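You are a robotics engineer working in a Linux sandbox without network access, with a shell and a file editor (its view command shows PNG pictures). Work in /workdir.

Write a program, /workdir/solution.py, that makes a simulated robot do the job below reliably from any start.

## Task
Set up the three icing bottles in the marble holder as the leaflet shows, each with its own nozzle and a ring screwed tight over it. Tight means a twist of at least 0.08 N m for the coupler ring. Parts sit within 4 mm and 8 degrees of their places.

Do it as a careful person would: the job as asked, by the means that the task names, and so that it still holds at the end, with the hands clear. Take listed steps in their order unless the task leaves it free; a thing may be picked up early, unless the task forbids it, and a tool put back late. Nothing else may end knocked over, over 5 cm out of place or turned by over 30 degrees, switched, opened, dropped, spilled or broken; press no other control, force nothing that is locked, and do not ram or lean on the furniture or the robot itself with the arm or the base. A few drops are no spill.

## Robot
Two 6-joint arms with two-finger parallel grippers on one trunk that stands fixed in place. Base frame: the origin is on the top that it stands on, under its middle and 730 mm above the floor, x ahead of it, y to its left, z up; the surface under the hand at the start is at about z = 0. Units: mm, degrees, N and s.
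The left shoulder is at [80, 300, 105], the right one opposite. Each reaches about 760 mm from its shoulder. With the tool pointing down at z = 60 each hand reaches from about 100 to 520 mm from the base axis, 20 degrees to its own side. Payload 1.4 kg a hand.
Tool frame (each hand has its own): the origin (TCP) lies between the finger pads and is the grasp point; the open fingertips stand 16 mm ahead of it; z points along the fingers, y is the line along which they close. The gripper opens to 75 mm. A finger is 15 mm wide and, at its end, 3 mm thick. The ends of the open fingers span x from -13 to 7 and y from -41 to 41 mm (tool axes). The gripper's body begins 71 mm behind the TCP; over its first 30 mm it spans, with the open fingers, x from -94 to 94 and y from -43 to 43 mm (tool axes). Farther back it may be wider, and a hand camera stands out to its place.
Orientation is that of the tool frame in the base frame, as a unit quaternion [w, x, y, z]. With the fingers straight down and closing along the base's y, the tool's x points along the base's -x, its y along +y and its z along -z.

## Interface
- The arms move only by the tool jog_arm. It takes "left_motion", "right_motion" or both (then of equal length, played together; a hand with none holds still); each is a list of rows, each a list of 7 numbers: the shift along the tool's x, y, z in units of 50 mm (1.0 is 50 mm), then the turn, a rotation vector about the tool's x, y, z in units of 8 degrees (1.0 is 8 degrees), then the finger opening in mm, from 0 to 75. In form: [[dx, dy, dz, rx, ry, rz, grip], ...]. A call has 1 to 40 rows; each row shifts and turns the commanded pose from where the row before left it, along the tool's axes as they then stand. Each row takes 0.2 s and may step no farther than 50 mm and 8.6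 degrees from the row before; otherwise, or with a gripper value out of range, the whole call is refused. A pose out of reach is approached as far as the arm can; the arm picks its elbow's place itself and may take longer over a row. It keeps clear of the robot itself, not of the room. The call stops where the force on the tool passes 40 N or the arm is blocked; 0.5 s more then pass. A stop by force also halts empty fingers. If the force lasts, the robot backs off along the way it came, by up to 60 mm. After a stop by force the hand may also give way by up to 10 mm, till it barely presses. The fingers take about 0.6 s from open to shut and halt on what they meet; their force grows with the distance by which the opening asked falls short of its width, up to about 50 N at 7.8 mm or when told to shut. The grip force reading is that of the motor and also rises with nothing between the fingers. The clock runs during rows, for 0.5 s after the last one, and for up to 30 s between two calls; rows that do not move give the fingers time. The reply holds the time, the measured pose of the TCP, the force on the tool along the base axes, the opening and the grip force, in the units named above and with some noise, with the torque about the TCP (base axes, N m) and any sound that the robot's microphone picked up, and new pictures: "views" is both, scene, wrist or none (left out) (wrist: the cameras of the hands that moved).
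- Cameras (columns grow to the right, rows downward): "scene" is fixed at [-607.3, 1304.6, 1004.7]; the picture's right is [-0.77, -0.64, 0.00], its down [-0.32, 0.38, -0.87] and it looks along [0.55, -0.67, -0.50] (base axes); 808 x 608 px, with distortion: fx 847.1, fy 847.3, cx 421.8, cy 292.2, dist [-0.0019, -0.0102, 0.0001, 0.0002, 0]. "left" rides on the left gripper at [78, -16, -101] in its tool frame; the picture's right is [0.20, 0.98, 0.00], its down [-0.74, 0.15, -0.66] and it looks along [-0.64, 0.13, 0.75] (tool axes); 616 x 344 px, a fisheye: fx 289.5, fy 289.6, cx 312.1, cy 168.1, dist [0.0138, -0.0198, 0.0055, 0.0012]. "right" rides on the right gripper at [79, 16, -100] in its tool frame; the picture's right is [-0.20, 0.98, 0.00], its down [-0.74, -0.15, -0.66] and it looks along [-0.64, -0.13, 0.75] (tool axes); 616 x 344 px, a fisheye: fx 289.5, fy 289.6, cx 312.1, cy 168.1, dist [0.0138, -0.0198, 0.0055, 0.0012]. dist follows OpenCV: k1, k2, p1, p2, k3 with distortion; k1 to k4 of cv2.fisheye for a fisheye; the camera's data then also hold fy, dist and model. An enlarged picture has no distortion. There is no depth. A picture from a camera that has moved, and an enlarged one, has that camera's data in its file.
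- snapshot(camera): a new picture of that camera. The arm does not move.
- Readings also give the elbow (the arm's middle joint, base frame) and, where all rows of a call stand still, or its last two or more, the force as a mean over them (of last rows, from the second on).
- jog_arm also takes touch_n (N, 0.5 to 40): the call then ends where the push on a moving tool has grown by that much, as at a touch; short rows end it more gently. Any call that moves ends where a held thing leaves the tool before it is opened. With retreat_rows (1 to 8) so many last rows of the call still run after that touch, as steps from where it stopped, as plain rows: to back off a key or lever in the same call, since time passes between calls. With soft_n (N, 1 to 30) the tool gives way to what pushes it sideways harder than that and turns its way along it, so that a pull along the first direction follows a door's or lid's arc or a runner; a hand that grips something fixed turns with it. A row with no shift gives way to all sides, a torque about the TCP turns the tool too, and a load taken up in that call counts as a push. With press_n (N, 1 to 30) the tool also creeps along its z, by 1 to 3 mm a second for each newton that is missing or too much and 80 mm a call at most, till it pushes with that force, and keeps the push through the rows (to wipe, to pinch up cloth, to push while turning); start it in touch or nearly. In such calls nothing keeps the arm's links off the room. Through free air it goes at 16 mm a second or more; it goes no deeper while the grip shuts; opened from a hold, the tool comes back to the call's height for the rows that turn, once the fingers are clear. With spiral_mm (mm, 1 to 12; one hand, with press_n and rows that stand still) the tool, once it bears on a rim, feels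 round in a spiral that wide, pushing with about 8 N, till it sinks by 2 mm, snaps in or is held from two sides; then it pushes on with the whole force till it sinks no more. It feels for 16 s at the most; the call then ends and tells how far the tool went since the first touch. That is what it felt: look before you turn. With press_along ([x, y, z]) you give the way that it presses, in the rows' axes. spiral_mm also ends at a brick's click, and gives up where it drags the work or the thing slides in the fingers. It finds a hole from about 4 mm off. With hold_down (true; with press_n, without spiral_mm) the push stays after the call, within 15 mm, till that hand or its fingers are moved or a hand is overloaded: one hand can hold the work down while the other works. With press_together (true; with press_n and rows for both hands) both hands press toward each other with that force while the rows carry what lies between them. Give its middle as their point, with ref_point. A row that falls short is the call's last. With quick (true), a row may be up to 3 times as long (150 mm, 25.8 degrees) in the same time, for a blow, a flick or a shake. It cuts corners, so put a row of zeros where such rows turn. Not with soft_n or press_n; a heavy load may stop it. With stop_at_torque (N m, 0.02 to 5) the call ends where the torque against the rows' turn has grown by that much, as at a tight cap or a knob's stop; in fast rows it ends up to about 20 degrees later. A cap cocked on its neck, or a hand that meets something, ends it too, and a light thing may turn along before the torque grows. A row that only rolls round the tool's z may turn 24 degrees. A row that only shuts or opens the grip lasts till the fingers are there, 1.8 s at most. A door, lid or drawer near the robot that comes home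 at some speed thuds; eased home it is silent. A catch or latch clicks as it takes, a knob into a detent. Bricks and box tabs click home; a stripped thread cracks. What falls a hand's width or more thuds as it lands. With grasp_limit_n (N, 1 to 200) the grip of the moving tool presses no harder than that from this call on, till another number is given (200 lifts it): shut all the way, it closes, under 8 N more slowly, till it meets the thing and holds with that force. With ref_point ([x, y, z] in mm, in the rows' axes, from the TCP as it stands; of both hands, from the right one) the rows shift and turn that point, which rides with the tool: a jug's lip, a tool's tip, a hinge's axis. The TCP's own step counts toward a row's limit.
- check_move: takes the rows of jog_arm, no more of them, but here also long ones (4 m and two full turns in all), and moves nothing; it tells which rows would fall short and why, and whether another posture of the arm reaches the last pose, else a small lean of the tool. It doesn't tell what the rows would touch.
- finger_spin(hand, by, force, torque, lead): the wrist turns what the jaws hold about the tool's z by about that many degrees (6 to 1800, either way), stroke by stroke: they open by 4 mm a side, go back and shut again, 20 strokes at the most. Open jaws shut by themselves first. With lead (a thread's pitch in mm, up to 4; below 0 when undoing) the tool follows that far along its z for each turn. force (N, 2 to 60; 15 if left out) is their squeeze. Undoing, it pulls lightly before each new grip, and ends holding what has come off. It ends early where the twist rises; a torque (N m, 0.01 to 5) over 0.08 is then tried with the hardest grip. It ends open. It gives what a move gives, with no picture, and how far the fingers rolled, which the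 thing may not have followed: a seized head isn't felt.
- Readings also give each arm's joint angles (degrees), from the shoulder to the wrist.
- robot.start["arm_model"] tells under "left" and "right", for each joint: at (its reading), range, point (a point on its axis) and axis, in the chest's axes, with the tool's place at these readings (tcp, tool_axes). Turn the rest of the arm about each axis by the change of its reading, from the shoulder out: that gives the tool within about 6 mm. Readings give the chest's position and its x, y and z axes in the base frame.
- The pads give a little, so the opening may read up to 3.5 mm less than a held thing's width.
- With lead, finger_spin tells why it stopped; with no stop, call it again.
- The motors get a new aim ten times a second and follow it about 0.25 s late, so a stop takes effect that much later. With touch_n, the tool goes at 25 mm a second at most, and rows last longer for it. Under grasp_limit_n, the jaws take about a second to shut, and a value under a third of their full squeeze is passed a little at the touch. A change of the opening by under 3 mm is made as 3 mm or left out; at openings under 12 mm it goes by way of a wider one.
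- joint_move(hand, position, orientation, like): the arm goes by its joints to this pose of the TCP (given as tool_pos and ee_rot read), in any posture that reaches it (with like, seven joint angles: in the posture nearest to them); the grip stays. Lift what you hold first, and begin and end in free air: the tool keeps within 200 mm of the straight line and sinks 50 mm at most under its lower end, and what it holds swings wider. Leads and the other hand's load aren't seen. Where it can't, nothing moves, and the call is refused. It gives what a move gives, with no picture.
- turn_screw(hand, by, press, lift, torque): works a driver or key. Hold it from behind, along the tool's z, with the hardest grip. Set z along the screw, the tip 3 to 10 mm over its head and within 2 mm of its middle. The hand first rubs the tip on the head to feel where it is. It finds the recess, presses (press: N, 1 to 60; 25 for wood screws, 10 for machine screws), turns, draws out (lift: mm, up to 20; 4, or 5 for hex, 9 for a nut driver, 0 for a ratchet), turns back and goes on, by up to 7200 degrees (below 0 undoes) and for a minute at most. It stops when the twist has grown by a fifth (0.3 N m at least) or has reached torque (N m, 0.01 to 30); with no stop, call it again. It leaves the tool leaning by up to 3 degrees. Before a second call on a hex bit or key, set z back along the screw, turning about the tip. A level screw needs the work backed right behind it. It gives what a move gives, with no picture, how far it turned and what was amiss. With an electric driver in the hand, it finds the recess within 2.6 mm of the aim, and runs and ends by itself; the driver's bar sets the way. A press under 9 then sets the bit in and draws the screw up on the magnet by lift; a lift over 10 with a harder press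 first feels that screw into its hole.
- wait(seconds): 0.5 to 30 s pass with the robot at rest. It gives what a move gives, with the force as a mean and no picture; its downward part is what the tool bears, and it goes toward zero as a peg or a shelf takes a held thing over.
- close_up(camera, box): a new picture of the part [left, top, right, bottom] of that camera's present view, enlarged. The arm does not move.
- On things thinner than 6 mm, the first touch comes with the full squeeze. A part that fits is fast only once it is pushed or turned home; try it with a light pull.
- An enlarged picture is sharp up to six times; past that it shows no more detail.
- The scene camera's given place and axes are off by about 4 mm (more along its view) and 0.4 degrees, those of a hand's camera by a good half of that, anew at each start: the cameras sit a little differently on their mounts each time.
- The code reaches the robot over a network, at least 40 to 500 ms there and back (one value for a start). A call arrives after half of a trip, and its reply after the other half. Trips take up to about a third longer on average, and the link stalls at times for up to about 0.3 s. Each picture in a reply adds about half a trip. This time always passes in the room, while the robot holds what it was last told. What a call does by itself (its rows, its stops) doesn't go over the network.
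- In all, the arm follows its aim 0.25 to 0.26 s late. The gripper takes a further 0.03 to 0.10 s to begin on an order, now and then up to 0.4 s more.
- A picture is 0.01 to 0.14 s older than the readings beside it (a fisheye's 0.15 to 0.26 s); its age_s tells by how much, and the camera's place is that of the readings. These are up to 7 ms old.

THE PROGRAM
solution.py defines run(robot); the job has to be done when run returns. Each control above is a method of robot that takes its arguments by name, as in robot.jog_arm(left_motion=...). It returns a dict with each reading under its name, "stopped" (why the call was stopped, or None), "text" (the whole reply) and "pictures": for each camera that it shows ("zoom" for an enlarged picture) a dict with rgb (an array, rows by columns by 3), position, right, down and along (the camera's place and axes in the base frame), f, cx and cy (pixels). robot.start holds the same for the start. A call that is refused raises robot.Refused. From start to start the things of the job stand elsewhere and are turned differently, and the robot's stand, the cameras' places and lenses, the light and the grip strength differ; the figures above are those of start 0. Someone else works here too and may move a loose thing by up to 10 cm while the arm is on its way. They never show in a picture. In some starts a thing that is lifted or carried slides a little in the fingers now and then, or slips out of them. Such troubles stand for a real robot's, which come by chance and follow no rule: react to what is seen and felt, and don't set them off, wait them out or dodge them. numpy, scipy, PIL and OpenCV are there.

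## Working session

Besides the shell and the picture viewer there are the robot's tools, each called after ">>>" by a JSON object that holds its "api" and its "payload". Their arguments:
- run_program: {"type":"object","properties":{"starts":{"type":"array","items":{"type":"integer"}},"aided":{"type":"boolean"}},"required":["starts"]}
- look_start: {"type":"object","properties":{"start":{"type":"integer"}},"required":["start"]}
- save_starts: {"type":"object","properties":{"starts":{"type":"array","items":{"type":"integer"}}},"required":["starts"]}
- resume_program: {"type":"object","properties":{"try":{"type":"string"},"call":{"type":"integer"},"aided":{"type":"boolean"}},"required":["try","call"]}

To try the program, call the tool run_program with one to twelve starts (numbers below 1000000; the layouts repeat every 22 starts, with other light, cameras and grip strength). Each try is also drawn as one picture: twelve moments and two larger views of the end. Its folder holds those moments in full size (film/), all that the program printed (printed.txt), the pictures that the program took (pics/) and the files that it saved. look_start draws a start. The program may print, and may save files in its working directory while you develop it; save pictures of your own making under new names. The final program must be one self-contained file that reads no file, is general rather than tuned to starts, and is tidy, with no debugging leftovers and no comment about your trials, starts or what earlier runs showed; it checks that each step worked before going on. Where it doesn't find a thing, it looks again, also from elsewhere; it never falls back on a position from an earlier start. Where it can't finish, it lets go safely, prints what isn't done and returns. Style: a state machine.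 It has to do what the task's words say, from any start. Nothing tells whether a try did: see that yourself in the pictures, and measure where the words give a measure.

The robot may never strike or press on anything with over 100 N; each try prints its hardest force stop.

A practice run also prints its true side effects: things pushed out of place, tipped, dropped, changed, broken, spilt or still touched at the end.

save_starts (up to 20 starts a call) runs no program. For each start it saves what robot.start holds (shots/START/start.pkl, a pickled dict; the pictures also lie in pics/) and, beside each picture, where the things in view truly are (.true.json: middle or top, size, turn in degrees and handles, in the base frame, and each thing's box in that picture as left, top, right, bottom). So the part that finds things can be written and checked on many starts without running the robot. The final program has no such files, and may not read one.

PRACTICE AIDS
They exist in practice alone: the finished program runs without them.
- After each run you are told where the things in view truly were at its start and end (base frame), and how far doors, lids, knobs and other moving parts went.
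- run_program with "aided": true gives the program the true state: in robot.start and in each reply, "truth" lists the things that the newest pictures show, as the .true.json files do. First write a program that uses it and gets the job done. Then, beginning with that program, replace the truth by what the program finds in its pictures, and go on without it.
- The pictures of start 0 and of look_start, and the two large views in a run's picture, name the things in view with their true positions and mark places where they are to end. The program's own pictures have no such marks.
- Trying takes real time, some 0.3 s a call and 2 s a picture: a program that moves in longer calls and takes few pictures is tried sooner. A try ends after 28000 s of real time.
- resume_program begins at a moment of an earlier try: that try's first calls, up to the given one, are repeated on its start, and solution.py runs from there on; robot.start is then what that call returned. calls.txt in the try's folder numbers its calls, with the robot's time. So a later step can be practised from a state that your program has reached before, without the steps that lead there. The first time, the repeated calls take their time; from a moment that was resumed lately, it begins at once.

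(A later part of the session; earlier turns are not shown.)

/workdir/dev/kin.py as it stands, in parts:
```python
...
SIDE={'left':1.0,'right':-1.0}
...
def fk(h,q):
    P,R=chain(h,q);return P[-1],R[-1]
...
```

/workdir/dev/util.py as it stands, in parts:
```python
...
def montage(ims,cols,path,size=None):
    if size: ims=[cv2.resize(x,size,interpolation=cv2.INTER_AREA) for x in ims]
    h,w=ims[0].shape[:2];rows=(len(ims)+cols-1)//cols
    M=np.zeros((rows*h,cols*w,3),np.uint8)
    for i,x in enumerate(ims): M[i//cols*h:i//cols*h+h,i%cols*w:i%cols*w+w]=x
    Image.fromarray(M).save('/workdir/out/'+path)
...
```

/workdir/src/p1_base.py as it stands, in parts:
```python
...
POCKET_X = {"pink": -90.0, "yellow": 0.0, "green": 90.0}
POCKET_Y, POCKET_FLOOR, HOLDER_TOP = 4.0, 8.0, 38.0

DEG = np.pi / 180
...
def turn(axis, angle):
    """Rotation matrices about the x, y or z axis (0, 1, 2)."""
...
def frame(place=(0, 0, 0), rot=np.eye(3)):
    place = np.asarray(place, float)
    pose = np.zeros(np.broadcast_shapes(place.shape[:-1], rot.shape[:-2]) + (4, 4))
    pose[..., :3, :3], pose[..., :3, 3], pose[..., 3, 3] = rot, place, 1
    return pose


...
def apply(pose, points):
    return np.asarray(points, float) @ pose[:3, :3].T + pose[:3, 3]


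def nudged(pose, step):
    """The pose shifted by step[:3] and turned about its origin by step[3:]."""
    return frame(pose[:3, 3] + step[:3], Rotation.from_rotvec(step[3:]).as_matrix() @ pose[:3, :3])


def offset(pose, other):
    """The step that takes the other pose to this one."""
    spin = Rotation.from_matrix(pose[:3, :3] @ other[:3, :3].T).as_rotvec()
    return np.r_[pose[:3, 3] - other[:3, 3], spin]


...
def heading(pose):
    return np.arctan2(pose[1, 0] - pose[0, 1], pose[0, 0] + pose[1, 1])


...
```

View /workdir/start0/pics/000_scene.png

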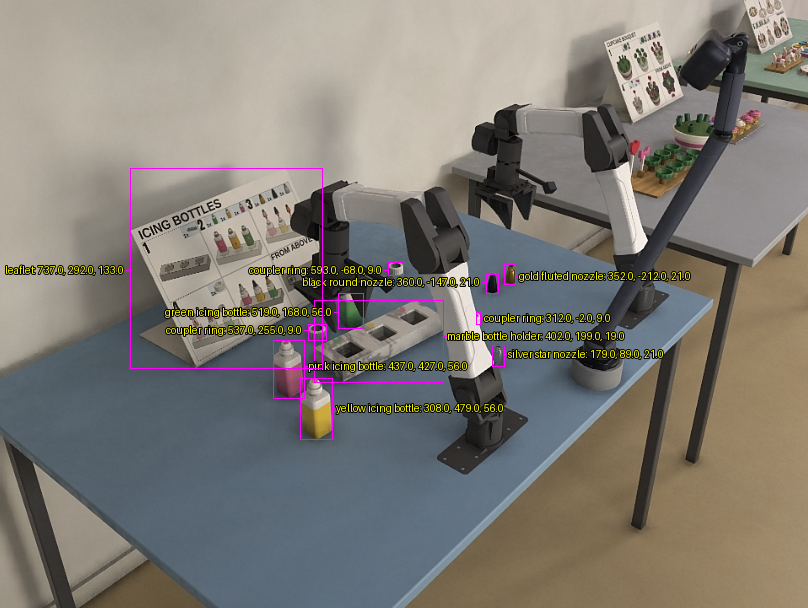

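```bash
cd /workdir/dev; cat c2.py c3.py
```

```text
from util import *; from vis0 import *; from kin import *
from scipy.optimize import least_squares
import sys
np.set_printoptions(precision=2,suppress=True,linewidth=200)
MASS=[(1,1.47,[0,0,130]),(2,.98,[120,0,54]),(3,.47,[55,0,54]),(4,.40,[35,0,4]),(5,.55,[85,0,-3])]
def torques(h,q):
    P,R=chain(h,q);tau=np.zeros(6)
    for l,m,c in MASS:
        x=P[l]+R[l]@c
        for j in range(l+1): tau[j]+=np.cross(x-P[j],[0,0,-9.81*m])@R[j][:,AX[j]]/1000
    return tau
for run in sys.argv[1:]:
  Th,out=pickle.load(open(f'../runs/{run}/fit.pkl','rb'))
  for h in SIDE:
    O=[o for o in out if o['h']==h]
    prev=np.radians([SIDE[h]*30,-20,0,70,0,0])
    for o in O:
        o['tau']=torques(h,o['q']);o['dir']=np.sign(o['q']-prev);prev=o['q']
        o['tool']=frame(o['r'][h+'_tool_pos'],quatR(o['r'][h+'_ee_rot']))
        w,V=np.linalg.eigh(inv(inv(o['H'])*.3+np.diag([.04]*3+[1e-6]*3)));o['S']=(V*np.sqrt(w)).T
    Ms=[inv(frame(*fk(h,o['q'])))@o['rep'] for o in O];M=Ms[0];dd=np.array([offset(m,M) for m in Ms]);M=nudged(M,dd.mean(0))
    print(run,h,'mount',M[:3,3],dd.std(0)[:3])
    for name,use in(('off',[1,0,0,0]),('off+sag',[1,1,0,0]),('+sign',[1,1,1,0]),('+dir',[1,1,1,1])):
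        def pred(x,o):
            dq=x[:6]+use[1]*x[6:12]*o['tau']+use[2]*x[12:18]*np.tanh(o['tau']/.01)+use[3]*x[18:24]*o['dir']
            return frame(*fk(h,o['q']+np.radians(dq)))@nudged(M,np.r_[x[24:27],np.radians(x[27:30])])
        def f(x):
            H=nudged(Th,np.r_[x[30:32],0,0,0,np.radians(x[32])])
            return np.r_[np.concatenate([o['S']@offset(pred(x,o)@o['rel'],H) for o in O]),x/np.r_[[3]*6,[.5]*3,[2]*3,[1]*12,[2.5]*3,[.3]*3,.3,.3,.3]]
        r=least_squares(f,np.zeros(33),loss='soft_l1');x=r.x;H=nudged(Th,np.r_[x[30:32],0,0,0,np.radians(x[32])])
        E=np.array([offset(H@inv(o['rel'])@inv(M),pred(x,o)@inv(M)) for o in O])
        print(' ',name,'cost %.0f'%r.cost,'tcp rms',np.sqrt((E[:,:3]**2).mean(0)),np.degrees(np.sqrt((E[:,3:]**2).mean(0))))
    print('  off',x[:6],'sag',x[6:12],'\n  sign',x[12:18],'dir',x[18:24],'mount',x[24:30])
from util import *; from vis0 import *; from kin import *
import kin
from scipy.optimize import least_squares
np.set_printoptions(precision=2,suppress=True,linewidth=200)
views=[];allo=[]
for s,run in((9,'005_start9'),(34,'005_start34')):
  Th,out=pickle.load(open(f'../runs/{run}/fit.pkl','rb'));D=pickle.load(open(f'../runs/{run}/data.pkl','rb'));allo+=out
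  for h in SIDE:
    O=[(o,e) for o,e in zip(out,D['poses']) if o['h']==h]
    for o,e in O:
        w,V=np.linalg.eigh(inv(inv(o['H'])*.3+np.diag([.3]*3+[1e-5]*3)));o['S']=(V*np.sqrt(w)).T;o['M']=inv(frame(*fk(h,o['q'])))@o['rep']
    f=lambda x:np.r_[np.concatenate([o['S']@offset(frame(*fk(h,o['q']+np.radians(x[:6])))@nudged(o['M'],np.r_[x[6:9],np.radians(x[9:])])@o['rel'],Th) for o,e in O]),x/np.r_[[3]*6,[1.5]*3,[.3]*3]]
    x=least_squares(f,np.zeros(12),loss='soft_l1').x
    for o,e in O:
        P,R=chain(h,o['q']+np.radians(x[:6]));g=o['r'][h+'_finger_gap']
        if e.get('z') and (h=='left'): views.append((View(fixcam(s,e['z'])[0]),P,R,g))
        views.append((View(e['r']['pictures'][h],frame(P[-1],R[-1])@nudged(o['M'],np.r_[x[6:9],np.radians(x[9:])])),P,R,g)) if s==34 and h=='left' else 0
L0=kin.LINK.copy()
def f(x):
    kin.LINK[:]=L0;kin.LINK[5]+=x[:3];kin.LINK[3]+=x[3:6];kin.LINK[4,1:]+=x[6:8]
    return np.concatenate([fk(o['h'],o['q'])[0]-o['r'][o['h']+'_tool_pos'] for o in allo])
r=least_squares(f,np.zeros(8));print(r.x,r.fun.std(),f(np.zeros(8)).std())
for h in SIDE:
    Ms=np.array([inv(frame(o['r'][h+'_tool_pos'],quatR(o['r'][h+'_ee_rot'])))@o['rep'] for o in allo if o['h']==h]);print(np.c_[Ms[:8,:3,3]-np.median(Ms[:,:3,3],0),np.degrees([offset(m,Ms[0])[3:] for m in Ms[:8]]),np.degrees([o['q'][3:] for o in allo if o['h']==h][:8])]) if h=='left' else 0;print(np.array2string(np.median(Ms,0)[:3],precision=4))
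for v,P,R,g in views:
    if not v.fish:
        uv=v.project(P[6]+R[6]@[-44,0,-130]).astype(int)
def carve(link,lo,hi,gap,st=2):
    ax=[np.arange(a,b,st) for a,b in zip(lo,hi)];G=np.stack(np.meshgrid(*ax,indexing='ij'),-1).astype(float);cnt=np.zeros(G.shape[:3])
    for v,P,R,g in views:
        if v.fish: continue
        if gap is not None and abs(g-gap)>3: continue
        c=cv2.blur(v.rgb,(3,3)).astype(int);bg=(c[...,2]-c[...,0]>22)|(c.max(2)-c.min(2)>45)
        if not v.fish: bg=cv2.erode(bg.astype(np.uint8),np.ones((5,5)))
        uv=v.project(G@R[link].T+P[link]).round().astype(int);ok=(uv[...,0]>=0)&(uv[...,1]>=0)&(uv[...,0]<bg.shape[1])&(uv[...,1]<bg.shape[0])
        cnt[ok]+=bg[uv[ok][:,1],uv[ok][:,0]]
    V=cnt<1;ims=[]
    for a,(i,j) in((1,(0,2)),(0,(1,2)),(2,(0,1))):
        t=V.sum(a).T;im=np.where(t>0,170-np.minimum(t*3,150),255).astype(np.uint8);k=4;im=cv2.cvtColor(np.kron(im,np.ones((k,k),np.uint8)),8)
        for x in range(-400,400,20):
            c=int((x-lo[i]+st/2)/st*k);cv2.line(im,(c,0),(c,999),(255,150,150));cv2.putText(im,str(x),(c,9),0,.3,(200,0,0))
            c=int((x-lo[j]+st/2)/st*k);cv2.line(im,(0,c),(999,c),(255,150,150));cv2.putText(im,str(x),(0,c),0,.3,(200,0,0))
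        o=np.full((480,500,3),255,np.uint8);o[:im.shape[0],:im.shape[1]]=im[:480,:500];ims.append(o)
    return ims
montage(carve(6,(-120,-110,-210),(110,110,30),75)+carve(3,(-60,-70,-70),(150,70,120),None)[:1]+carve(2,(-60,-70,-70),(300,70,130),None,3)[::2],3,'a.png')
```

```bash
cd /workdir; cat > src/p4_kinematics.py <<'EOF'
# ---------------------------------------------------------------------------- kinematics

SIDES = {"left": 1, "right": -1}
JOINT_AXES = (2, 1, 1, 1, 2, 0)
LINKS = np.array([(20, 0, 105), (0, 0, 264), (245, 0, 60), (74, 0, 0), (0, 0, 0), (166.3, 0, -44)])
FLANGE = np.array([(0, 0, 1), (0, 1, 0), (-1, 0, 0)], float)


def joints_of(side, degrees):
    """The six joint angles used here, from the seven that the robot reads."""
    a = np.asarray(degrees, float)
    return np.array([-side * a[0], a[1], a[3] - 90, a[4], side * (a[5] - 90), -side * a[6]]) * DEG


def link_poses(side, joints):
    """The poses of the six links and, last, of the tool."""
    place, rot, poses = np.array([60.0, 300.0 * side, 0]), np.eye(3), []
    for k, axis in enumerate(JOINT_AXES):
        rot = rot @ turn(axis, joints[..., k])
        poses.append(frame(place, rot))
        place = place + rot @ LINKS[k]
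    return poses + [frame(place, rot @ FLANGE)]


def tool_pose(side, joints):
    return link_poses(side, joints)[-1]


def solve_joints(side, pose):
    """Inverse kinematics with the elbow up; NaN where the pose is out of reach."""
    rot = pose[..., :3, :3] @ FLANGE.T
    wrist = pose[..., :3, 3] - rot @ LINKS[5] - (60, 300 * side, LINKS[0, 2])
    yaw = np.arctan2(wrist[..., 1], wrist[..., 0])
    rest = turn(2, -yaw) @ rot
    swing = np.arcsin(np.clip(rest[..., 1, 0], -1, 1))
    pitch = (np.arctan2(-rest[..., 2, 0], rest[..., 0, 0]) + np.pi / 2) % (2 * np.pi) - np.pi / 2
    roll = np.arctan2(-rest[..., 1, 2], rest[..., 1, 1])
    out = np.hypot(wrist[..., 0], wrist[..., 1]) - LINKS[0, 0] - LINKS[3, 0] * np.cos(pitch)
    rise = wrist[..., 2] + LINKS[3, 0] * np.sin(pitch)
    upper, fore = norm(LINKS[1:3], axis=1)
    cosine = (out**2 + rise**2 - upper**2 - fore**2) / (2 * upper * fore)
    bend = np.arccos(np.where(np.abs(cosine) <= 1, cosine, np.nan))
    shoulder = np.arctan2(out, rise) - np.arctan2(fore * np.sin(bend), upper + fore * np.cos(bend))
    elbow = bend + np.arctan2(LINKS[2, 2], LINKS[2, 0]) - np.pi / 2
    return np.stack([yaw, shoulder, elbow, pitch - shoulder - elbow, swing, roll], -1)


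EOF
cd dev; cat > c6.py <<'EOF'
from util import *; from vis0 import *; from kin import *
from scipy.optimize import least_squares
for s,run in((9,'005_start9'),(34,'005_start34')):
  Th,out=pickle.load(open(f'../runs/{run}/fit.pkl','rb'))
  for h in SIDE:
    O=[o for o in out if o['h']==h]
    for o in O:
        w,V=np.linalg.eigh(inv(inv(o['H'])*.3+np.diag([.3]*3+[1e-5]*3)));o['S']=(V*np.sqrt(w)).T;o['M']=inv(frame(*fk(h,o['q'])))@o['rep']
    f=lambda x:np.r_[np.concatenate([o['S']@offset(frame(*fk(h,o['q']+np.radians(x[:6])))@nudged(o['M'],np.r_[x[6:9],np.radians(x[9:])])@o['rel'],Th) for o in O]),x/np.r_[[3]*6,[1.5]*3,[.3]*3]]
    print(s,h,least_squares(f,np.zeros(12),loss='soft_l1').x.round(2).tolist())
EOF
python c6.py
```

```text
9 left [-0.15, -0.85, 1.16, -1.29, -1.21, 2.54, -1.28, 2.54, -4.27, 0.03, -0.38, -0.07]
9 right [-0.12, 0.81, -0.88, 2.22, -2.25, -1.27, 5.19, 2.8, -4.4, 0.49, -0.31, -0.12]
34 left [-1.29, 0.23, -0.56, 0.48, 2.68, 0.16, 1.11, 0.35, 0.55, -0.08, 0.08, -0.04]
34 right [0.8, -0.99, 1.46, -2.12, -1.28, 1.42, 1.07, -1.52, -2.48, -0.26, -0.52, 0.13]
```

```bash
cd /workdir; cat > dev/xarm.py <<'EOF'
import pickle
np.set_printoptions(precision=1,suppress=True,linewidth=200)
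DEAD=np.array([.25,.8,.7,.4,.35,.3])*DEG
def toolR(az,tilt): return turn(2,az*DEG)@turn(1,(90-tilt)*DEG)@FLANGE
class X:
    def __init__(s,robot,h,off):
        s.robot,s.h,s.side,s.off=robot,h,SIDES[h],np.array(off)*DEG;s.r=robot.start;s.aim=s.read();s.g=75;s.rec=[]
    def read(s): return joints_of(s.side,s.r[s.h+'_joint angles'])
    def pose(s): return tool_pose(s.side,s.read()+s.off)
    def rows(s,aims):
        rows=[];q=s.aim
        for a in aims:
            n=1
            while True:
                P=tool_pose(s.side,np.linspace(q,a,n+1));D=inv(P[:-1])@P[1:]
                R=np.c_[D[:,:3,3]/50,Rotation.from_matrix(D[:,:3,:3]).as_rotvec()/DEG/8,np.full(n,s.g)]
                if norm(R[:,:3],axis=1).max()<.7 and norm(R[:,3:6],axis=1).max()<1: break
                n+=1
            rows+=R.tolist();q=a
        s.aim=q;return rows
    def jog(s,aims,still=2,**k):
        rows=s.rows(aims)+[[0]*6+[s.g]]*still
        while len(rows)>40: s.robot.jog_arm(**{s.h+'_motion':rows[:30]});rows=rows[30:]
        s.r=s.robot.jog_arm(**{s.h+'_motion':rows},**k)
        if s.r['stopped']: print('STOP',s.r['stopped']);s.aim=s.read()
        return s.r
    def ik(s,P): return solve_joints(s.side,P)-s.off
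    def path(s,Q,**k):
        prev=s.read();aims=[];lead=np.clip(s.aim-prev,-DEAD,DEAD)
        for q in Q:
            lead=np.clip(lead+8*(q-prev),-DEAD,DEAD);aims.append(q+lead);prev=q
        return s.jog(aims,**k)
    def to(s,P,**k): return s.path([s.ik(P)],**k)
    def line(s,P,step=10,**k):
        A=s.pose();d=offset(P,A);n=int(max(norm(d[:3])/step,norm(d[3:])/.1))+1
        return s.path([s.ik(nudged(A,d*t)) for t in np.linspace(0,1,n+1)[1:]],**k)
    def grip(s,g,**k):
        s.g=g;return s.jog([],still=4,**k)
    def say(s,tag,P=None,names=()):
        r=s.r;h=s.h;o=''
        if P is not None: e=offset(s.pose(),P);o='err %s %s dq %s'%(e[:3],e[3:]/DEG,np.round((s.read()-s.ik(P))/DEG,2).tolist())
        print(tag,o,'F',r[h+'_ft_force'],'T',r[h+'_wrist_torque'],'gap',r[h+'_finger_gap'],r[h+'_gripper_force'])
        if names:
            r=s.robot.snapshot(camera=h);s.rec.append((tag,r));pickle.dump(s.rec,open('rec.pkl','wb'))
            for t in r['truth']:
                if t['name'].split()[0] in names and norm(np.array(t['centre'][:2])-s.pose()[:2,3])<(60 if 'marble' not in t['name'] else 200): print('    ',t['name'],t['centre'],t['yaw'],t.get('tilt'))
EOF
cat > dev/e3.py <<'EOF'
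def run(robot):
    a=X(robot,'left',[-1.29, 0.23, -0.56, 0.48, 2.68, 0.16])
    H=frame((335,163,0),turn(2,7*DEG));pk=H@frame((0,4,8))
    def pick(O,G,name,lim,open_=60):
        P=O@G;a.g=open_
        a.to(nudged(P,np.r_[0,0,155-P[2,3],0,0,0]));a.line(P);a.say('at '+name,P,[name])
        a.grip(0,grasp_limit_n=lim);a.say('shut',P,[name])
        P=nudged(P,np.r_[0,0,30,0,0,0]);a.line(P);a.say('lift',P,[name])
    up=lambda P,z:nudged(P,np.r_[0,0,z,0,0,0])
    a.line(frame((380,300,220),toolR(0,25)))
    a.to(frame((150,500,220),toolR(43,25)))
    O=frame((126,501,0),turn(2,43*DEG));G=frame((0,0,76),toolR(0,10))
    pick(O,G,'yellow',20,70)
    a.line(frame((150,500,260),toolR(43,25)));a.to(frame((300,180,260),toolR(7,25)))
    for z in (60,36,24,10,0,-3):
        P=up(pk@G,z);a.line(P,5);a.say('ins %d'%z,P,['yellow','marble'])
    a.grip(62);a.say('open',P,['yellow']);a.line(up(P,80));a.line(frame((380,120,210),toolR(-20,20)))
    O=frame((463,58,0),turn(2,-30*DEG));G=frame((0,0,21),toolR(0,15))
    pick(O,G,'silver',12)
    a.line(up(O@G,150));S=frame(apply(pk,(0,0,102)),O[:3,:3]);a.line(up(S@G,40))
    for z in (15,6,0,-3):
        P=up(S@G,z);a.line(P,4);a.say('noz %d'%z,P,['yellow','silver'])
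    a.grip(45);a.say('open',P,['silver']);a.line(up(P,60))
    O=frame((384,42,0),turn(2,-30*DEG));G=frame((0,0,21),toolR(0,0))
    pick(O,G,'coupler',12)
    a.line(up(O@G,100));S=frame(apply(pk,(0,0,102)),O[:3,:3]);a.line(nudged(S@G,np.r_[0,-45,44,0,0,0]));a.line(up(S@G,44))
    for z in (30,15,5,0,-3,-6):
        P=up(S@G,z);a.line(P,4);a.say('ring %d'%z,P,['silver','coupler'])
    for k in range(8):
        a.r=robot.finger_spin(hand='left',by=180,force=15,lead=3.3);print(a.r['text'][:200]);a.say('spin',P,['silver','coupler','yellow'])
EOF
cat src/p1_base.py src/p4_kinematics.py dev/xarm.py dev/e3.py > solution.py
python - <<'EOF'
exec(open('/workdir/solution.py').read())
for z in (130,150,160,175): print(solve_joints(1,frame((335,167,z),toolR(-30,0)))/DEG)
EOF
```

```text
[-26.3  17.1  -6.2  79.2  -0.    3.7]
[-26.3  17.5 -11.4  83.9  -0.    3.7]
[-26.3  17.9 -14.2  86.3  -0.    3.7]
[-26.3  18.6 -18.7  90.   -0.    3.7]
```

>>> {"api": "run_program", "payload": {"starts": [34], "aided": true}}

```text
start 34: the program crashed; ended at 59 s after 27 calls; force stops 0; side effects: none; picture: runs/006_start34/film.png
truly, at the start (base frame, mm): marble bottle holder middle [335.0, 163.0, 19.0], turned 7.0 degrees; pink icing bottle middle [400.0, 421.0, 56.0], turned 1.0 degrees; silver star nozzle middle [463.0, 58.0, 21.0], turned 42.0 degrees; yellow icing bottle middle [126.0, 501.0, 56.0], turned 43.0 degrees; black round nozzle middle [413.0, -119.0, 21.0], turned -17.0 degrees; green icing bottle middle [440.0, 323.0, 56.0], turned -149.0 degrees; gold fluted nozzle middle [465.0, -106.0, 21.0], turned -167.0 degrees; coupler ring middle [468.0, -189.0, 9.0], turned 87.0 degrees; coupler ring middle [384.0, 42.0, 9.0], turned -112.0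 degrees; coupler ring middle [155.0, -111.0, 9.0], turned 24.0 degrees; leaflet middle [660.0, 210.0, 133.0], turned -89.0 degrees
truly, at the end (base frame, mm): marble bottle holder middle [335.0, 163.0, 19.0], turned 7.0 degrees; pink icing bottle middle [400.0, 421.0, 56.0], turned 1.0 degrees; silver star nozzle middle [463.0, 58.0, 21.0], turned 42.0 degrees; yellow icing bottle middle [335.0, 168.0, 66.0], turned 7.0 degrees; black round nozzle middle [413.0, -119.0, 21.0], turned -17.0 degrees; green icing bottle middle [440.0, 323.0, 56.0], turned -149.0 degrees; gold fluted nozzle middle [465.0, -106.0, 21.0], turned -167.0 degrees; coupler ring middle [468.0, -189.0, 9.0], turned 87.0 degrees; coupler ring middle [384.0, 42.0, 9.0], turned -112.0 degrees; coupler ring middle [155.0, -111.0, 9.0], turned 24.0 degrees; leaflet middle [660.0, 210.0, 133.0], turned -89.0 degrees
, -0.19] F [-0.2, -0.7, 1.7] T [-0.09, 0.01, -0.02] gap 42.0 17.6
     marble bottle holder [335.0, 163.0, 19.0] 7.0 0
     yellow icing bottle [336.0, 167.0, 67.0] 8.0 2
ins -3 err [-5.3 -0.5 -2.1] [-0.2  1.4 -0.2] dq [-0.05, 0.2, 0.32, 0.69, -0.82, 0.01] F [0.5, -2.0, -0.1] T [-0.04, 0.02, 0.0] gap 42.0 18.3
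     marble bottle holder [335.0, 163.0, 19.0] 7.0 0
     yellow icing bottle [335.0, 167.0, 67.0] 8.0 1
open err [-2.  -0.7 -0.8] [-0.3  0.4 -0.1] dq [-0.05, -0.1, 0.32, -0.01, -0.42, 0.01] F [0.8, 0.0, 1.1] T [-0.01, 0.0, -0.02] gap 62.0 0.1
     yellow icing bottle [335.0, 168.0, 66.0] 7.0 0
  r = _umath_linalg.det(a, signature=signature)
Traceback (most recent call last):
  File "solution.py", line 200, in run
    pick(O,G,'silver',12)
    ~~~~^^^^^^^^^^^^^^^^^
  File "solution.py", line 187, in pick
    a.to(nudged(P,np.r_[0,0,155-P[2,3],0,0,0]));a.line(P);a.say('at '+name,P,[name])
    ~~~~^^^^^^^^^^^^^^^^^^^^^^^^^^^^^^^^^^^^^^^
  File "solution.py", line 168, in to
    def to(s,P,**k): return s.path([s.ik(P)],**k)
                            ~~~~~~^^^^^^^^^^^^^^^
  File "solution.py", line 167, in path
    return s.jog(aims,**k)
           ~~~~~^^^^^^^^^^
  File "solution.py", line 157, in jog
    rows=s.rows(aims)+[[0]*6+[s.g]]*still
         ~~~~~~^^^^^^
  File "solution.py", line 151, in rows
    R=np.c_[D[:,:3,3]/50,Rotation.from_matrix(D[:,:3,:3]).as_rotvec()/DEG/8,np.full(n,s.g)]
                         ~~~~~~~~~~~~~~~~~~~~^^^^^^^^^^^^
  File "scipy/spatial/transform/_rotation.pyx", line 1159, in scipy.spatial.transform._rotation.Rotation.from_matrix
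numpy.linalg.LinAlgError: SVD did not converge
```

```bash
cd /workdir; grep -v marble runs/006_start34/printed.txt | head -20; python - <<'EOF'
exec(open('/workdir/solution.py').read())
for z in (21,60,100,155): print(solve_joints(1,frame((463,58,z),toolR(-30,15)))/DEG)
print(solve_joints(1,frame((380,120,210),toolR(-20,20)))/DEG)
EOF
tail -3 runs/006_start34/calls.txt | cut -c1-300
```

```text
at yellow err [ 0.5 -2.1 -2.7] [-0.7  0.1 -0.5] dq [-0.23, 0.33, 0.38, -0.03, -0.19, 0.27] F [-0.1, 0.6, -0.2] T [-0.04, -0.04, -0.03] gap 70.0 0.1
     yellow icing bottle [126.0, 501.0, 56.0] 43.0 0
shut err [-0.3 -1.6 -3.4] [-0.7  0.2 -0.2] dq [-0.03, 0.53, 0.38, -0.13, -0.09, 0.17] F [-0.3, 0.4, 1.8] T [0.01, 0.04, -0.01] gap 42.1 18.0
     yellow icing bottle [129.0, 499.0, 56.0] 44.0 0
lift err [-0.5 -1.3 -0.7] [-0.1  0.2  0. ] dq [-0.13, -0.13, 0.26, 0.04, 0.21, -0.13] F [0.9, 0.0, -2.2] T [0.02, 0.0, 0.01] gap 42.1 18.3
     yellow icing bottle [129.0, 499.0, 88.0] 44.0 0
ins 60 err [-1.7  1.5 -6.9] [0.4 1.4 0.3] dq [0.25, 0.71, 0.78, -0.09, -0.22, -0.09] F [-1.4, 0.5, -0.6] T [0.05, -0.03, 0.02] gap 42.0 18.1
     yellow icing bottle [340.0, 169.0, 125.0] 8.0 2
ins 36 err [-1.4  1.  -2.8] [ 0.4  0.5 -0.1] dq [-0.05, 0.22, 0.39, -0.0, 0.18, 0.11] F [1.8, 0.0, -1.1] T [-0.04, 0.06, -0.02] gap 42.0 17.8
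     yellow icing bottle [340.0, 170.0, 104.0] 8.0 2
ins 24 err [-2.   1.4 -1.3] [0.2 0.7 0.2] dq [0.15, 0.14, 0.16, 0.41, -0.12, -0.09] F [0.0, -0.2, -0.9] T [0.0, 0.04, -0.02] gap 42.0 18.6
     yellow icing bottle [339.0, 170.0, 94.0] 8.0 2
ins 10 err [-5.5 -0.3 -2.5] [-0.4  1.1 -0.4] dq [-0.05, -0.22, 0.86, 0.17, -0.82, 0.21] F [-0.9, -0.4, -0.7] T [-0.04, 0.07, 0.03] gap 42.0 18.0
     yellow icing bottle [335.0, 168.0, 79.0] 8.0 1
ins 0 err [-4.8  0.  -5.4] [0.  1.8 0.1] dq [0.05, 0.8, 0.39, 0.52, -0.72, -0.19] F [-0.2, -0.7, 1.7] T [-0.09, 0.01, -0.02] gap 42.0 17.6
     yellow icing bottle [336.0, 167.0, 67.0] 8.0 2
ins -3 err [-5.3 -0.5 -2.1] [-0.2  1.4 -0.2] dq [-0.05, 0.2, 0.32, 0.69, -0.82, 0.01] F [0.5, -2.0, -0.1] T [-0.04, 0.02, 0.0] gap 42.0 18.3
     yellow icing bottle [335.0, 167.0, 67.0] 8.0 1
open err [-2.  -0.7 -0.8] [-0.3  0.4 -0.1] dq [-0.05, -0.1, 0.32, -0.01, -0.42, 0.01] F [0.8, 0.0, 1.1] T [-0.01, 0.0, -0.02] gap 62.0 0.1
     yellow icing bottle [335.0, 168.0, 66.0] 7.0 0
[-31.   43.1 -21.7  53.7   0.3  -1. ]
[-31.   42.4 -29.5  62.1   0.3  -1. ]
[-31.   43.8 -41.   72.2   0.3  -1. ]
[-31.    nan   nan   nan   0.3  -1. ]
[-29.8  15.8 -23.4  77.9   3.3  -9.2]
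25 52.0 s snapshot
26 55.5 s jog_arm
27 58.7 s jog_arm
```

```bash
cd /workdir; sed -i 's/POCKET_Y, POCKET_FLOOR, HOLDER_TOP = 4.0, 8.0, 38.0/POCKET_Y, POCKET_FLOOR, HOLDER_TOP = 4.0, 10.0, 38.0/' src/p1_base.py
python - <<'EOF'
import re
p='/workdir/dev/xarm.py';s=open(p).read()
s=s.replace("def read(s): return joints_of(s.side,s.r[s.h+'_joint angles'])","def read(s): return solve_joints(s.side,frame(s.r[s.h+'_tool_pos'],Rotation.from_quat(s.r[s.h+'_ee_rot'],scalar_first=True).as_matrix()))")
s=s.replace("print(tag,o,'F'","print(tag,o,'F'").replace("print('    ',t['name'],","print('    ',t['name'][:6],")
open(p,'w').write(s)
p='/workdir/dev/e3.py';s=open(p).read()
s=s.replace("(0,4,8)","(0,4,10)").replace("toolR(0,15))","toolR(0,30))").replace("for z in (60,36,24,10,0,-3)","for z in (40,-2)").replace(",'marble'","")
s=s.replace("155-P[2,3]","(155 if name=='yellow' else 90)-P[2,3]")
s=s.replace("a.line(up(P,60))","a.line(up(P,60));a.line(frame((384,42,150),toolR(-30,20)))").replace("a.line(up(O@G,100))","a.line(up(O@G,80))").replace("a.line(nudged(S@G,np.r_[0,-45,44,0,0,0]))","a.line(nudged(S@G,np.r_[0,-50,40,0,0,0]))")
s=s.replace("G=frame((0,0,21),toolR(0,0))","G=frame((0,0,21),toolR(0,4))")
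open(p,'w').write(s)
EOF
cat src/p1_base.py src/p4_kinematics.py dev/xarm.py dev/e3.py > solution.py
```

```text
(no output)
```

>>> {"api": "run_program", "payload": {"starts": [34], "aided": true}}

```text
start 34: the program ran to its end; ended at 348 s after 78 calls; force stops 0; side effects: none; picture: runs/007_start34/film.png
truly, at the start (base frame, mm): marble bottle holder middle [335.0, 163.0, 19.0], turned 7.0 degrees; pink icing bottle middle [400.0, 421.0, 56.0], turned 1.0 degrees; silver star nozzle middle [463.0, 58.0, 21.0], turned 42.0 degrees; yellow icing bottle middle [126.0, 501.0, 56.0], turned 43.0 degrees; black round nozzle middle [413.0, -119.0, 21.0], turned -17.0 degrees; green icing bottle middle [440.0, 323.0, 56.0], turned -149.0 degrees; gold fluted nozzle middle [465.0, -106.0, 21.0], turned -167.0 degrees; coupler ring middle [468.0, -189.0, 9.0], turned 87.0 degrees; coupler ring middle [384.0, 42.0, 9.0], turned -112.0 degrees; coupler ring middle [155.0, -111.0, 9.0], turned 24.0 degrees; leaflet middle [660.0, 210.0, 133.0], turned -89.0 degrees
truly, at the end (base frame, mm): marble bottle holder middle [335.0, 163.0, 19.0], turned 7.0 degrees; pink icing bottle middle [400.0, 421.0, 56.0], turned 1.0 degrees; silver star nozzle middle [336.0, 167.0, 133.0], turned 49.0 degrees; yellow icing bottle middle [335.0, 167.0, 66.0], turned 8.0 degrees; black round nozzle middle [413.0, -119.0, 21.0], turned -17.0 degrees; green icing bottle middle [440.0, 323.0, 56.0], turned -149.0 degrees; gold fluted nozzle middle [465.0, -106.0, 21.0], turned -167.0 degrees; coupler ring middle [468.0, -189.0, 9.0], turned 87.0 degrees; coupler ring middle [335.0, 167.0, 109.0], turned -133.0 degrees; coupler ring middle [155.0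, -111.0, 9.0], turned 24.0 degrees; leaflet middle [660.0, 210.0, 133.0], turned -89.0 degrees
0.2] T [0.0, 0.01, 0.0] gap 54.6 0.1
     silver [335.0, 167.0, 133.0] 37.0 0
     yellow [335.0, 167.0, 66.0] 6.0 0
     couple [335.0, 167.0, 111.0] 64.0 0
clock: 217.3
left_tool_pos: [331.5, 172.1, 112.2]
left_ee_rot: [0.032, 0.221, 0.974, -0.033]
left_ft_force: [-0.8, -0.2, -0.1]
left_mean force: [-0.47, 0.13, -0.34]
left_wrist_torque: [0.0, 0.06, 0.01
spin err [ -2.2   6.  -13.7] [-0.3 -0.1  3.1] dq [1.16, -1.18, 4.53, -3.54, -0.07, -1.92] F [-0.8, -0.2, -0.1] T [0.0, 0.06, 0.01] gap 54.5 0.0
     silver [335.0, 167.0, 133.0] 33.0 0
     yellow [335.0, 167.0, 66.0] 7.0 0
     couple [335.0, 167.0, 109.0] -113.0 0
clock: 250.8
left_tool_pos: [331.4, 167.6, 110.6]
left_ee_rot: [0.024, 0.036, 0.998, -0.038]
left_ft_force: [0.9, 0.8, -0.7]
left_mean force: [0.44, -0.02, 0.18]
left_wrist_torque: [0.02, 0.01, 0.0]
l
spin err [ -2.6   1.6 -16. ] [-1.5  0.9 24.5] dq [3.24, -1.1, 5.05, -3.87, -0.23, -21.28] F [0.9, 0.8, -0.7] T [0.02, 0.01, 0.0] gap 54.7 0.1
     silver [334.0, 168.0, 133.0] 37.0 0
     yellow [334.0, 167.0, 66.0] 7.0 0
     couple [334.0, 167.0, 109.0] -133.0 0
clock: 283.1
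left_tool_pos: [328.6, 168.6, 112.9]
left_ee_rot: [0.007, -0.24, 0.969, -0.049]
left_ft_force: [0.7, -0.1, 0.0]
left_mean force: [1.14, -0.43, 0.47]
left_wrist_torque: [0.04, 0.0, 0.02]
l
spin err [ -5.9   2.8 -14.7] [-3.7  3.  56.3] dq [7.35, -4.27, 8.92, -4.13, -1.43, -49.15] F [0.7, -0.1, 0.0] T [0.04, 0.0, 0.02] gap 55.7 0.0
     silver [335.0, 167.0, 133.0] 35.0 0
     yellow [335.0, 167.0, 66.0] 8.0 0
     couple [335.0, 167.0, 109.0] -132.0 0
clock: 315.4
left_tool_pos: [327.1, 167.1, 114.8]
left_ee_rot: [-0.014, -0.448, 0.892, -0.057]
left_ft_force: [0.2, 0.3, -0.2]
left_mean force: [0.19, 0.05, 0.09]
left_wrist_torque: [-0.01, 0.05, -0.0
spin err [ -7.8   1.3 -13.4] [-5.5  5.5 81.7] dq [9.71, -7.72, 13.09, -4.42, -2.99, -72.33] F [0.2, 0.3, -0.2] T [-0.01, 0.05, -0.01] gap 56.1 0.2
     silver [335.0, 168.0, 133.0] 51.0 0
     yellow [335.0, 167.0, 66.0] 8.0 0
     couple [335.0, 167.0, 109.0] -131.0 0
clock: 347.4
left_tool_pos: [327.5, 165.5, 114.7]
left_ee_rot: [-0.019, -0.408, 0.911, -0.057]
left_ft_force: [0.2, -0.2, 1.6]
left_mean force: [0.42, -0.12, 0.05]
left_wrist_torque: [-0.01, 0.01, 0.0
spin err [ -7.4  -0.3 -13.5] [-5.   6.1 76.6] dq [9.41, -6.13, 11.41, -3.65, -3.48, -67.52] F [0.2, -0.2, 1.6] T [-0.01, 0.01, 0.01] gap 55.2 0.0
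     silver [336.0, 167.0, 133.0] 49.0 0
     yellow [335.0, 167.0, 66.0] 8.0 0
     couple [335.0, 167.0, 109.0] -133.0 0
```

```bash
cd /workdir; tail -n +13 runs/007_start34/printed.txt | cut -c1-220 | head -50
```

```text
at silver err [-0.9  0.8 -1.2] [0.5 0.1 0.1] dq [-0.11, 0.09, 0.05, 0.18, 0.39, -0.01] F [-0.1, 0.6, 0.7] T [-0.03, -0.01, -0.02] gap 58.9 0.1
     silver [463.0, 58.0, 21.0] 42.0 0
shut err [-0.8 -0.  -3. ] [0.2 0.1 0.2] dq [-0.12, 0.18, 0.39, -0.42, 0.24, -0.19] F [-1.2, 0.2, 1.3] T [-0.02, 0.02, -0.03] gap 25.5 9.6
     silver [465.0, 61.0, 21.0] 41.0 0
lift err [1.4 1.1 1.1] [-0.1  0.1  0.1] dq [0.3, 0.12, -0.46, 0.38, -0.3, 0.12] F [-1.1, 0.1, -0.7] T [-0.05, 0.04, 0.05] gap 25.5 10.5
     silver [466.0, 60.0, 54.0] 41.0 0
noz 15 err [-1.7  0.   0.2] [-0.2  0.1 -0.2] dq [0.01, -0.3, 0.19, 0.16, -0.29, 0.09] F [0.3, -0.7, 1.2] T [0.01, 0.0, 0.02] gap 25.5 10.7
     silver [334.0, 168.0, 150.0] 41.0 0
     yellow [335.0, 168.0, 66.0] 7.0 0
noz 6 err [-0.3  0.7 -4. ] [0.1 0.8 0. ] dq [0.28, 0.56, 0.22, -0.0, -0.35, 0.08] F [0.3, 0.9, 0.6] T [0.03, 0.02, -0.02] gap 25.5 11.4
     silver [335.0, 167.0, 137.0] 41.0 1
     yellow [335.0, 168.0, 66.0] 7.0 0
noz 0 err [-1.   1.5 -0.8] [0.1 0.1 0.4] dq [0.14, -0.24, 0.33, 0.04, 0.11, -0.19] F [0.5, -0.3, 0.4] T [0.02, 0.0, 0.03] gap 25.5 11.0
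     silver [335.0, 168.0, 134.0] 41.0 0
     yellow [335.0, 168.0, 66.0] 7.0 0
noz -3 err [-0.1  0.3  0.4] [-0.1 -0.1 -0.2] dq [0.11, -0.19, 0.11, -0.06, -0.19, 0.2] F [-1.4, 0.9, 2.9] T [0.0, 0.0, -0.03] gap 25.5 10.6
     silver [336.0, 168.0, 133.0] 41.0 0
     yellow [335.0, 168.0, 66.0] 7.0 0
open err [-0.7 -0.  -1.6] [-0.3  0.3 -0.3] dq [0.26, -0.02, 0.36, -0.2, -0.65, 0.24] F [-0.1, 0.1, 0.7] T [-0.01, -0.02, 0.01] gap 45.5 0.0
     silver [335.0, 168.0, 133.0] 41.0 0
at coupler err [-1.2  0.3 -0.8] [ 0.2  0.1 -0.1] dq [-0.12, -0.04, 0.25, -0.02, 0.15, -0.02] F [-1.0, -0.7, 0.4] T [0.04, 0.01, 0.01] gap 60.5 0.1
     couple [384.0, 42.0, 9.0] -112.0 0
shut err [-1.4  0.6 -3.5] [0.4 0.3 0.4] dq [-0.08, 0.23, 0.45, -0.24, 0.18, -0.44] F [0.7, -0.1, 1.0] T [0.02, 0.01, 0.04] gap 36.3 10.5
     couple [386.0, 45.0, 9.0] -114.0 0
lift err [1.2 0.9 2. ] [-0.1 -0.1  0.1] dq [0.19, -0.04, -0.39, 0.33, 0.01, 0.06] F [-0.7, -0.6, -0.8] T [-0.01, -0.05, 0.04] gap 36.3 10.1
     couple [388.0, 43.0, 44.0] -114.0 0
ring 30 err [-0.9 -0.3  0.6] [-0.1  0.2 -0.1] dq [-0.04, 0.04, -0.18, 0.31, -0.16, 0.05] F [0.8, -1.2, 0.8] T [0.03, -0.02, -0.02] gap 36.3 10.7
     silver [335.0, 168.0, 133.0] 41.0 0
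     couple [335.0, 166.0, 155.0] -114.0 0
ring 15 err [0.1 1.3 0.7] [ 0.2 -0.2  0.1] dq [0.1, -0.18, 0.05, 0.03, 0.24, -0.02] F [0.1, -0.9, 0.3] T [0.02, 0.03, -0.01] gap 36.3 10.4
     silver [335.0, 168.0, 133.0] 41.0 0
     couple [336.0, 168.0, 140.0] -114.0 1
ring 5 err [-0.6 -0.5  0.1] [-0.2 -0.1  0. ] dq [-0.08, -0.23, 0.25, -0.19, -0.09, -0.11] F [0.9, 0.1, 0.8] T [-0.02, -0.03, -0.01] gap 36.3 10.6
     silver [335.0, 168.0, 133.0] 41.0 0
     couple [336.0, 167.0, 129.0] -114.0 1
ring 0 err [-0.4  2.  -1.6] [0.4 0.1 0.1] dq [0.14, -0.04, 0.43, -0.14, 0.28, 0.03] F [0.9, -0.7, 0.7] T [-0.01, 0.02, -0.01] gap 36.3 10.8
     silver [335.0, 168.0, 133.0] 41.0 0
     couple [335.0, 168.0, 123.0] -114.0 0
ring -3 err [-1.5 -0.7 -3. ] [-0.   0.3 -0.1] dq [-0.13, 0.01, 0.7, -0.43, -0.18, -0.04] F [1.0, 0.5, 1.2] T [0.01, 0.02, -0.02] gap 36.3 10.2
     silver [335.0, 167.0, 133.0] 41.0 0
     couple [335.0, 167.0, 119.0] -114.0 0
ring -6 err [ 0.4  1.3 -0.2] [0.2 0.2 0. ] dq [0.2, 0.17, -0.14, 0.2, 0.05, 0.19] F [-0.8, -0.4, -0.8] T [0.04, 0.0, -0.03] gap 36.3 10.5
     silver [335.0, 167.0, 133.0] 41.0 0
     couple [336.0, 167.0, 118.0] -114.0 0
clock: 151.6
left_tool_pos: [335.6, 168.4, 118.6]
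left_ee_rot: [0.029, 0.239, 0.97, -0.032]
left_ft_force: [-1.5, 0.0, -2.1]
left_mean force: [-1.14, 0.38, -1.52]
left_wrist_torque: [-0.02, -0.01, 0.0
```

```bash
cd /workdir; grep -A3 '^spin' runs/007_start34/printed.txt | grep -E 'spin|couple' | cut -c1-70 | head -10; grep -n finger_spin runs/007_start34/calls.txt | head -3; python - <<'EOF'
import pickle,sys
sys.path.insert(0,'dev');from util import *
R=pickle.load(open('runs/007_start34/rec.pkl','rb'))
print([t for t,_ in R])
idx=[0,2,3,4,7,9,12,15,17,22,23,27]
montage([R[i][1]['pictures']['left']['rgb'][20:330,140:490] for i in idx],4,'a.png')
print(R[-1][1]['truth'])
EOF
```

```text
spin err [ 1.8  2.2 -7.2] [0.  0.2 1. ] dq [0.6, 0.33, 1.26, -1.39, -0
     couple [334.0, 167.0, 114.0] 64.0 0
spin err [ -1.5   2.1 -12.1] [0.  0.3 2. ] dq [0.47, -0.24, 3.07, -2.5
     couple [335.0, 168.0, 112.0] -115.0 0
spin err [ -0.8   4.7 -14.5] [-0.   0.3  2.5] dq [0.97, -0.32, 3.71, -
     couple [335.0, 167.0, 111.0] 64.0 0
spin err [ -2.2   6.  -13.7] [-0.3 -0.1  3.1] dq [1.16, -1.18, 4.53, -
     couple [335.0, 167.0, 109.0] -113.0 0
spin err [ -2.6   1.6 -16. ] [-1.5  0.9 24.5] dq [3.24, -1.1, 5.05, -3
     couple [334.0, 167.0, 109.0] -133.0 0
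63:63 151.6 s finger_spin
65:65 173.4 s finger_spin
67:67 195.1 s finger_spin
['at yellow', 'shut', 'lift', 'ins 40', 'ins -2', 'open', 'at silver', 'shut', 'lift', 'noz 15', 'noz 6', 'noz 0', 'noz -3', 'open', 'at coupler', 'shut', 'lift', 'ring 30', 'ring 15', 'ring 5', 'ring 0', 'ring -3', 'ring -6', 'spin', 'spin', 'spin', 'spin', 'spin', 'spin', 'spin', 'spin']
[{'name': 'marble bottle holder', 'centre': [335.0, 163.0, 19.0], 'size': [280.0, 92.0, 38.0], 'yaw': 7.0, 'tilt': 0, 'foot_top_z': [0.0, 38.0]}, {'name': 'pink icing bottle', 'centre': [400.0, 421.0, 56.0], 'size': [42.0, 42.0, 112.0], 'yaw': 1.0, 'tilt': 0, 'foot_top_z': [0.0, 112.0]}, {'name': 'silver star nozzle', 'centre': [336.0, 167.0, 133.0], 'size': [26.0, 26.0, 42.0], 'yaw': 49.0, 'tilt': 0, 'foot_top_z': [112.0, 154.0]}, {'name': 'yellow icing bottle', 'centre': [335.0, 167.0, 66.0], 'size': [42.0, 42.0, 112.0], 'yaw': 8.0, 'tilt': 0, 'foot_top_z': [10.0, 122.0]}, {'name': 'black round nozzle', 'centre': [413.0, -119.0, 21.0], 'size': [26.0, 26.0, 42.0], 'yaw': -17.0, 'tilt': 0, 'foot_top_z': [0.0, 42.0]}, {'name': 'green icing bottle', 'centre': [440.0, 323.0, 56.0], 'size': [42.0, 42.0, 112.0], 'yaw': -149.0, 'tilt': 0, 'foot_top_z': [0.0, 112.0]}, {'name': 'gold fluted nozzle', 'centre': [465.0, -106.0, 21.0], 'size': [26.0, 26.0, 42.0], 'yaw': -167.0, 'tilt': 0, 'foot_top_z': [0.0, 42.0]}, {'name': 'coupler ring', 'centre': [468.0, -189.0, 9.0], 'size': [36.0, 36.0, 18.0], 'yaw': 87.0, 'tilt': 0, 'foot_top_z': [0.0, 18.0]}, {'name': 'coupler ring', 'centre': [335.0, 167.0, 109.0], 'size': [36.0, 36.0, 18.0], 'yaw': -133.0, 'tilt': 0, 'foot_top_z': [100.0, 118.0]}, {'name': 'coupler ring', 'centre': [155.0, -111.0, 9.0], 'size': [36.0, 36.0, 18.0], 'yaw': 24.0, 'tilt': 0, 'foot_top_z': [0.0, 18.0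]}, {'name': 'leaflet', 'centre': [660.0, 210.0, 133.0], 'size': [420.0, 193.0, 265.0], 'yaw': -89.0, 'tilt': 0, 'foot_top_z': [0.0, 265.0]}]
```

View /workdir/out/a.png

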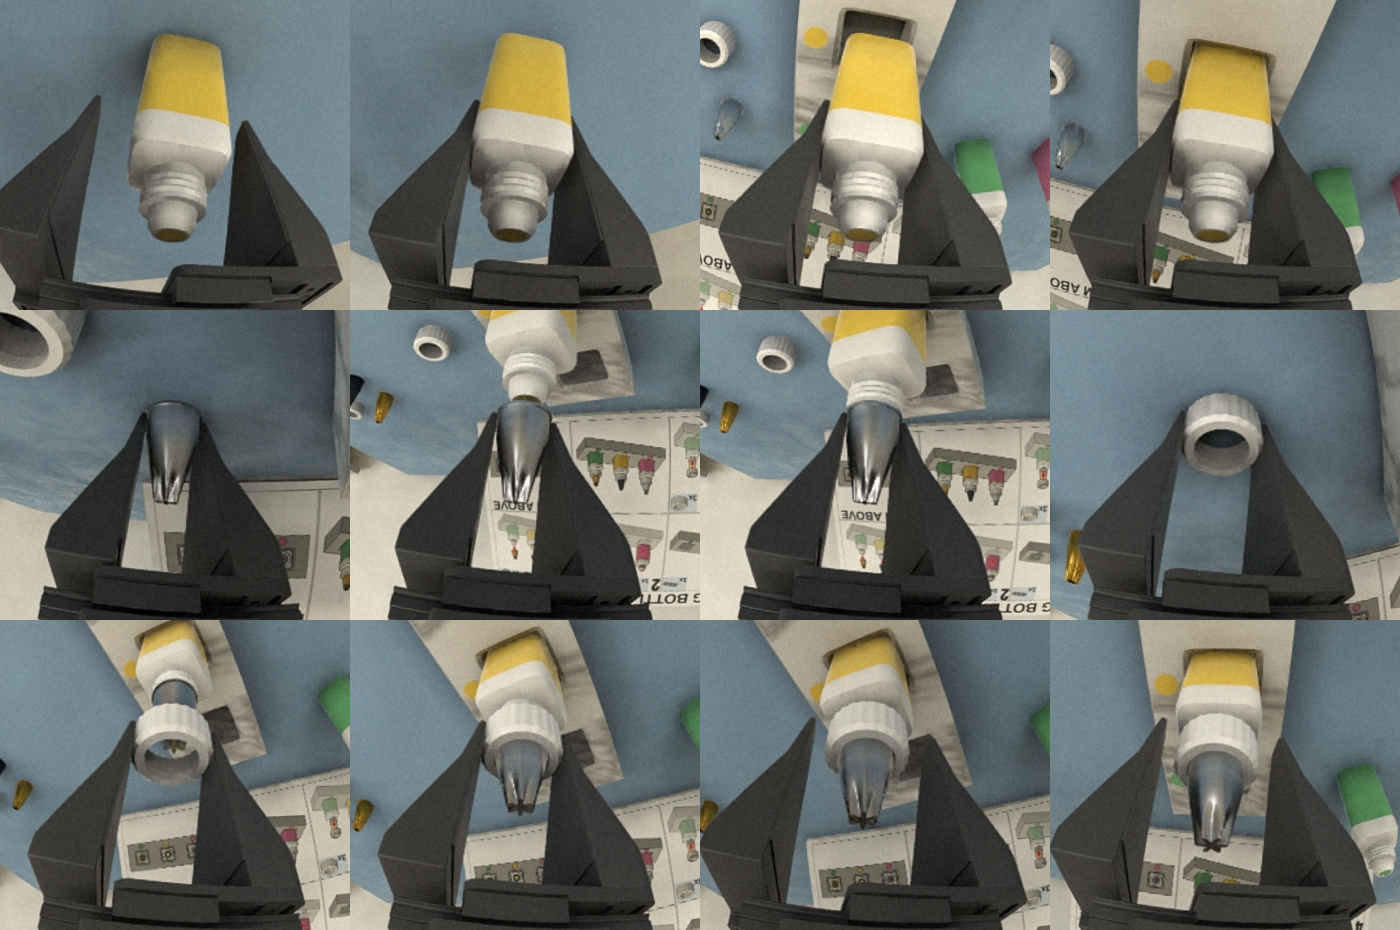

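```bash
cd /workdir; cat > dev/e4.py <<'EOF'
def run(robot):
    a=X(robot,'left',[-1.29, 0.23, -0.56, 0.48, 2.68, 0.16]);a.g=0
    def st(tag):
        r=a.r;T=robot.snapshot(camera='left')['truth']
        g=[t for t in T if 'ring' in t['name'] and t['centre'][2]>50][0];b=[t for t in T if 'yellow' in t['name']][0];h=T[0]
        print(tag,'hd %.1f'%(heading(a.pose()@inv(G))/DEG),a.pose()[:3,3],'F',r.get('left_mean force'),'Tz',r['left_wrist_torque'][2],'gap',r['left_finger_gap'],r['left_gripper_force'],'ring',g['centre'][2],g['yaw'],g['tilt'],'bot',b['centre'][2],b['yaw'],b['tilt'],'H',h['centre'][:2],h['yaw'])
    G=frame((0,0,17),toolR(0,30))
    a.grip(55);st('rel')
    z=106
    at=lambda az:frame((332.5,168,z),turn(2,az*DEG))@G
    arc=lambda a0,a1,n,**k:a.path([a.ik(at(t)) for t in np.linspace(a0,a1,n+1)[1:]],**k)
    a.line(at(-26));arc(-26,24,8)
    for k in range(9):
        a.grip(0,grasp_limit_n=15)
        r=arc(24,-76,15,stop_at_torque=.15);st('turn')
        if r['stopped']:
            print(r['text']);break
        z-=.85
        a.grip(52);arc(-76,24,13)
    a.grip(52);st('open');a.line(at(0))
    for lim in (8,15,25,35,50):
        a.grip(0,grasp_limit_n=lim);st('grip %d'%lim)
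        for k in range(4): arc(-8*k,-8*k-8,4);st('  %d'%(-8*k-8))
        a.grip(52);arc(-32,0,5)
EOF
cat src/p1_base.py src/p4_kinematics.py dev/xarm.py dev/e4.py > solution.py
```

```text
(no output)
```

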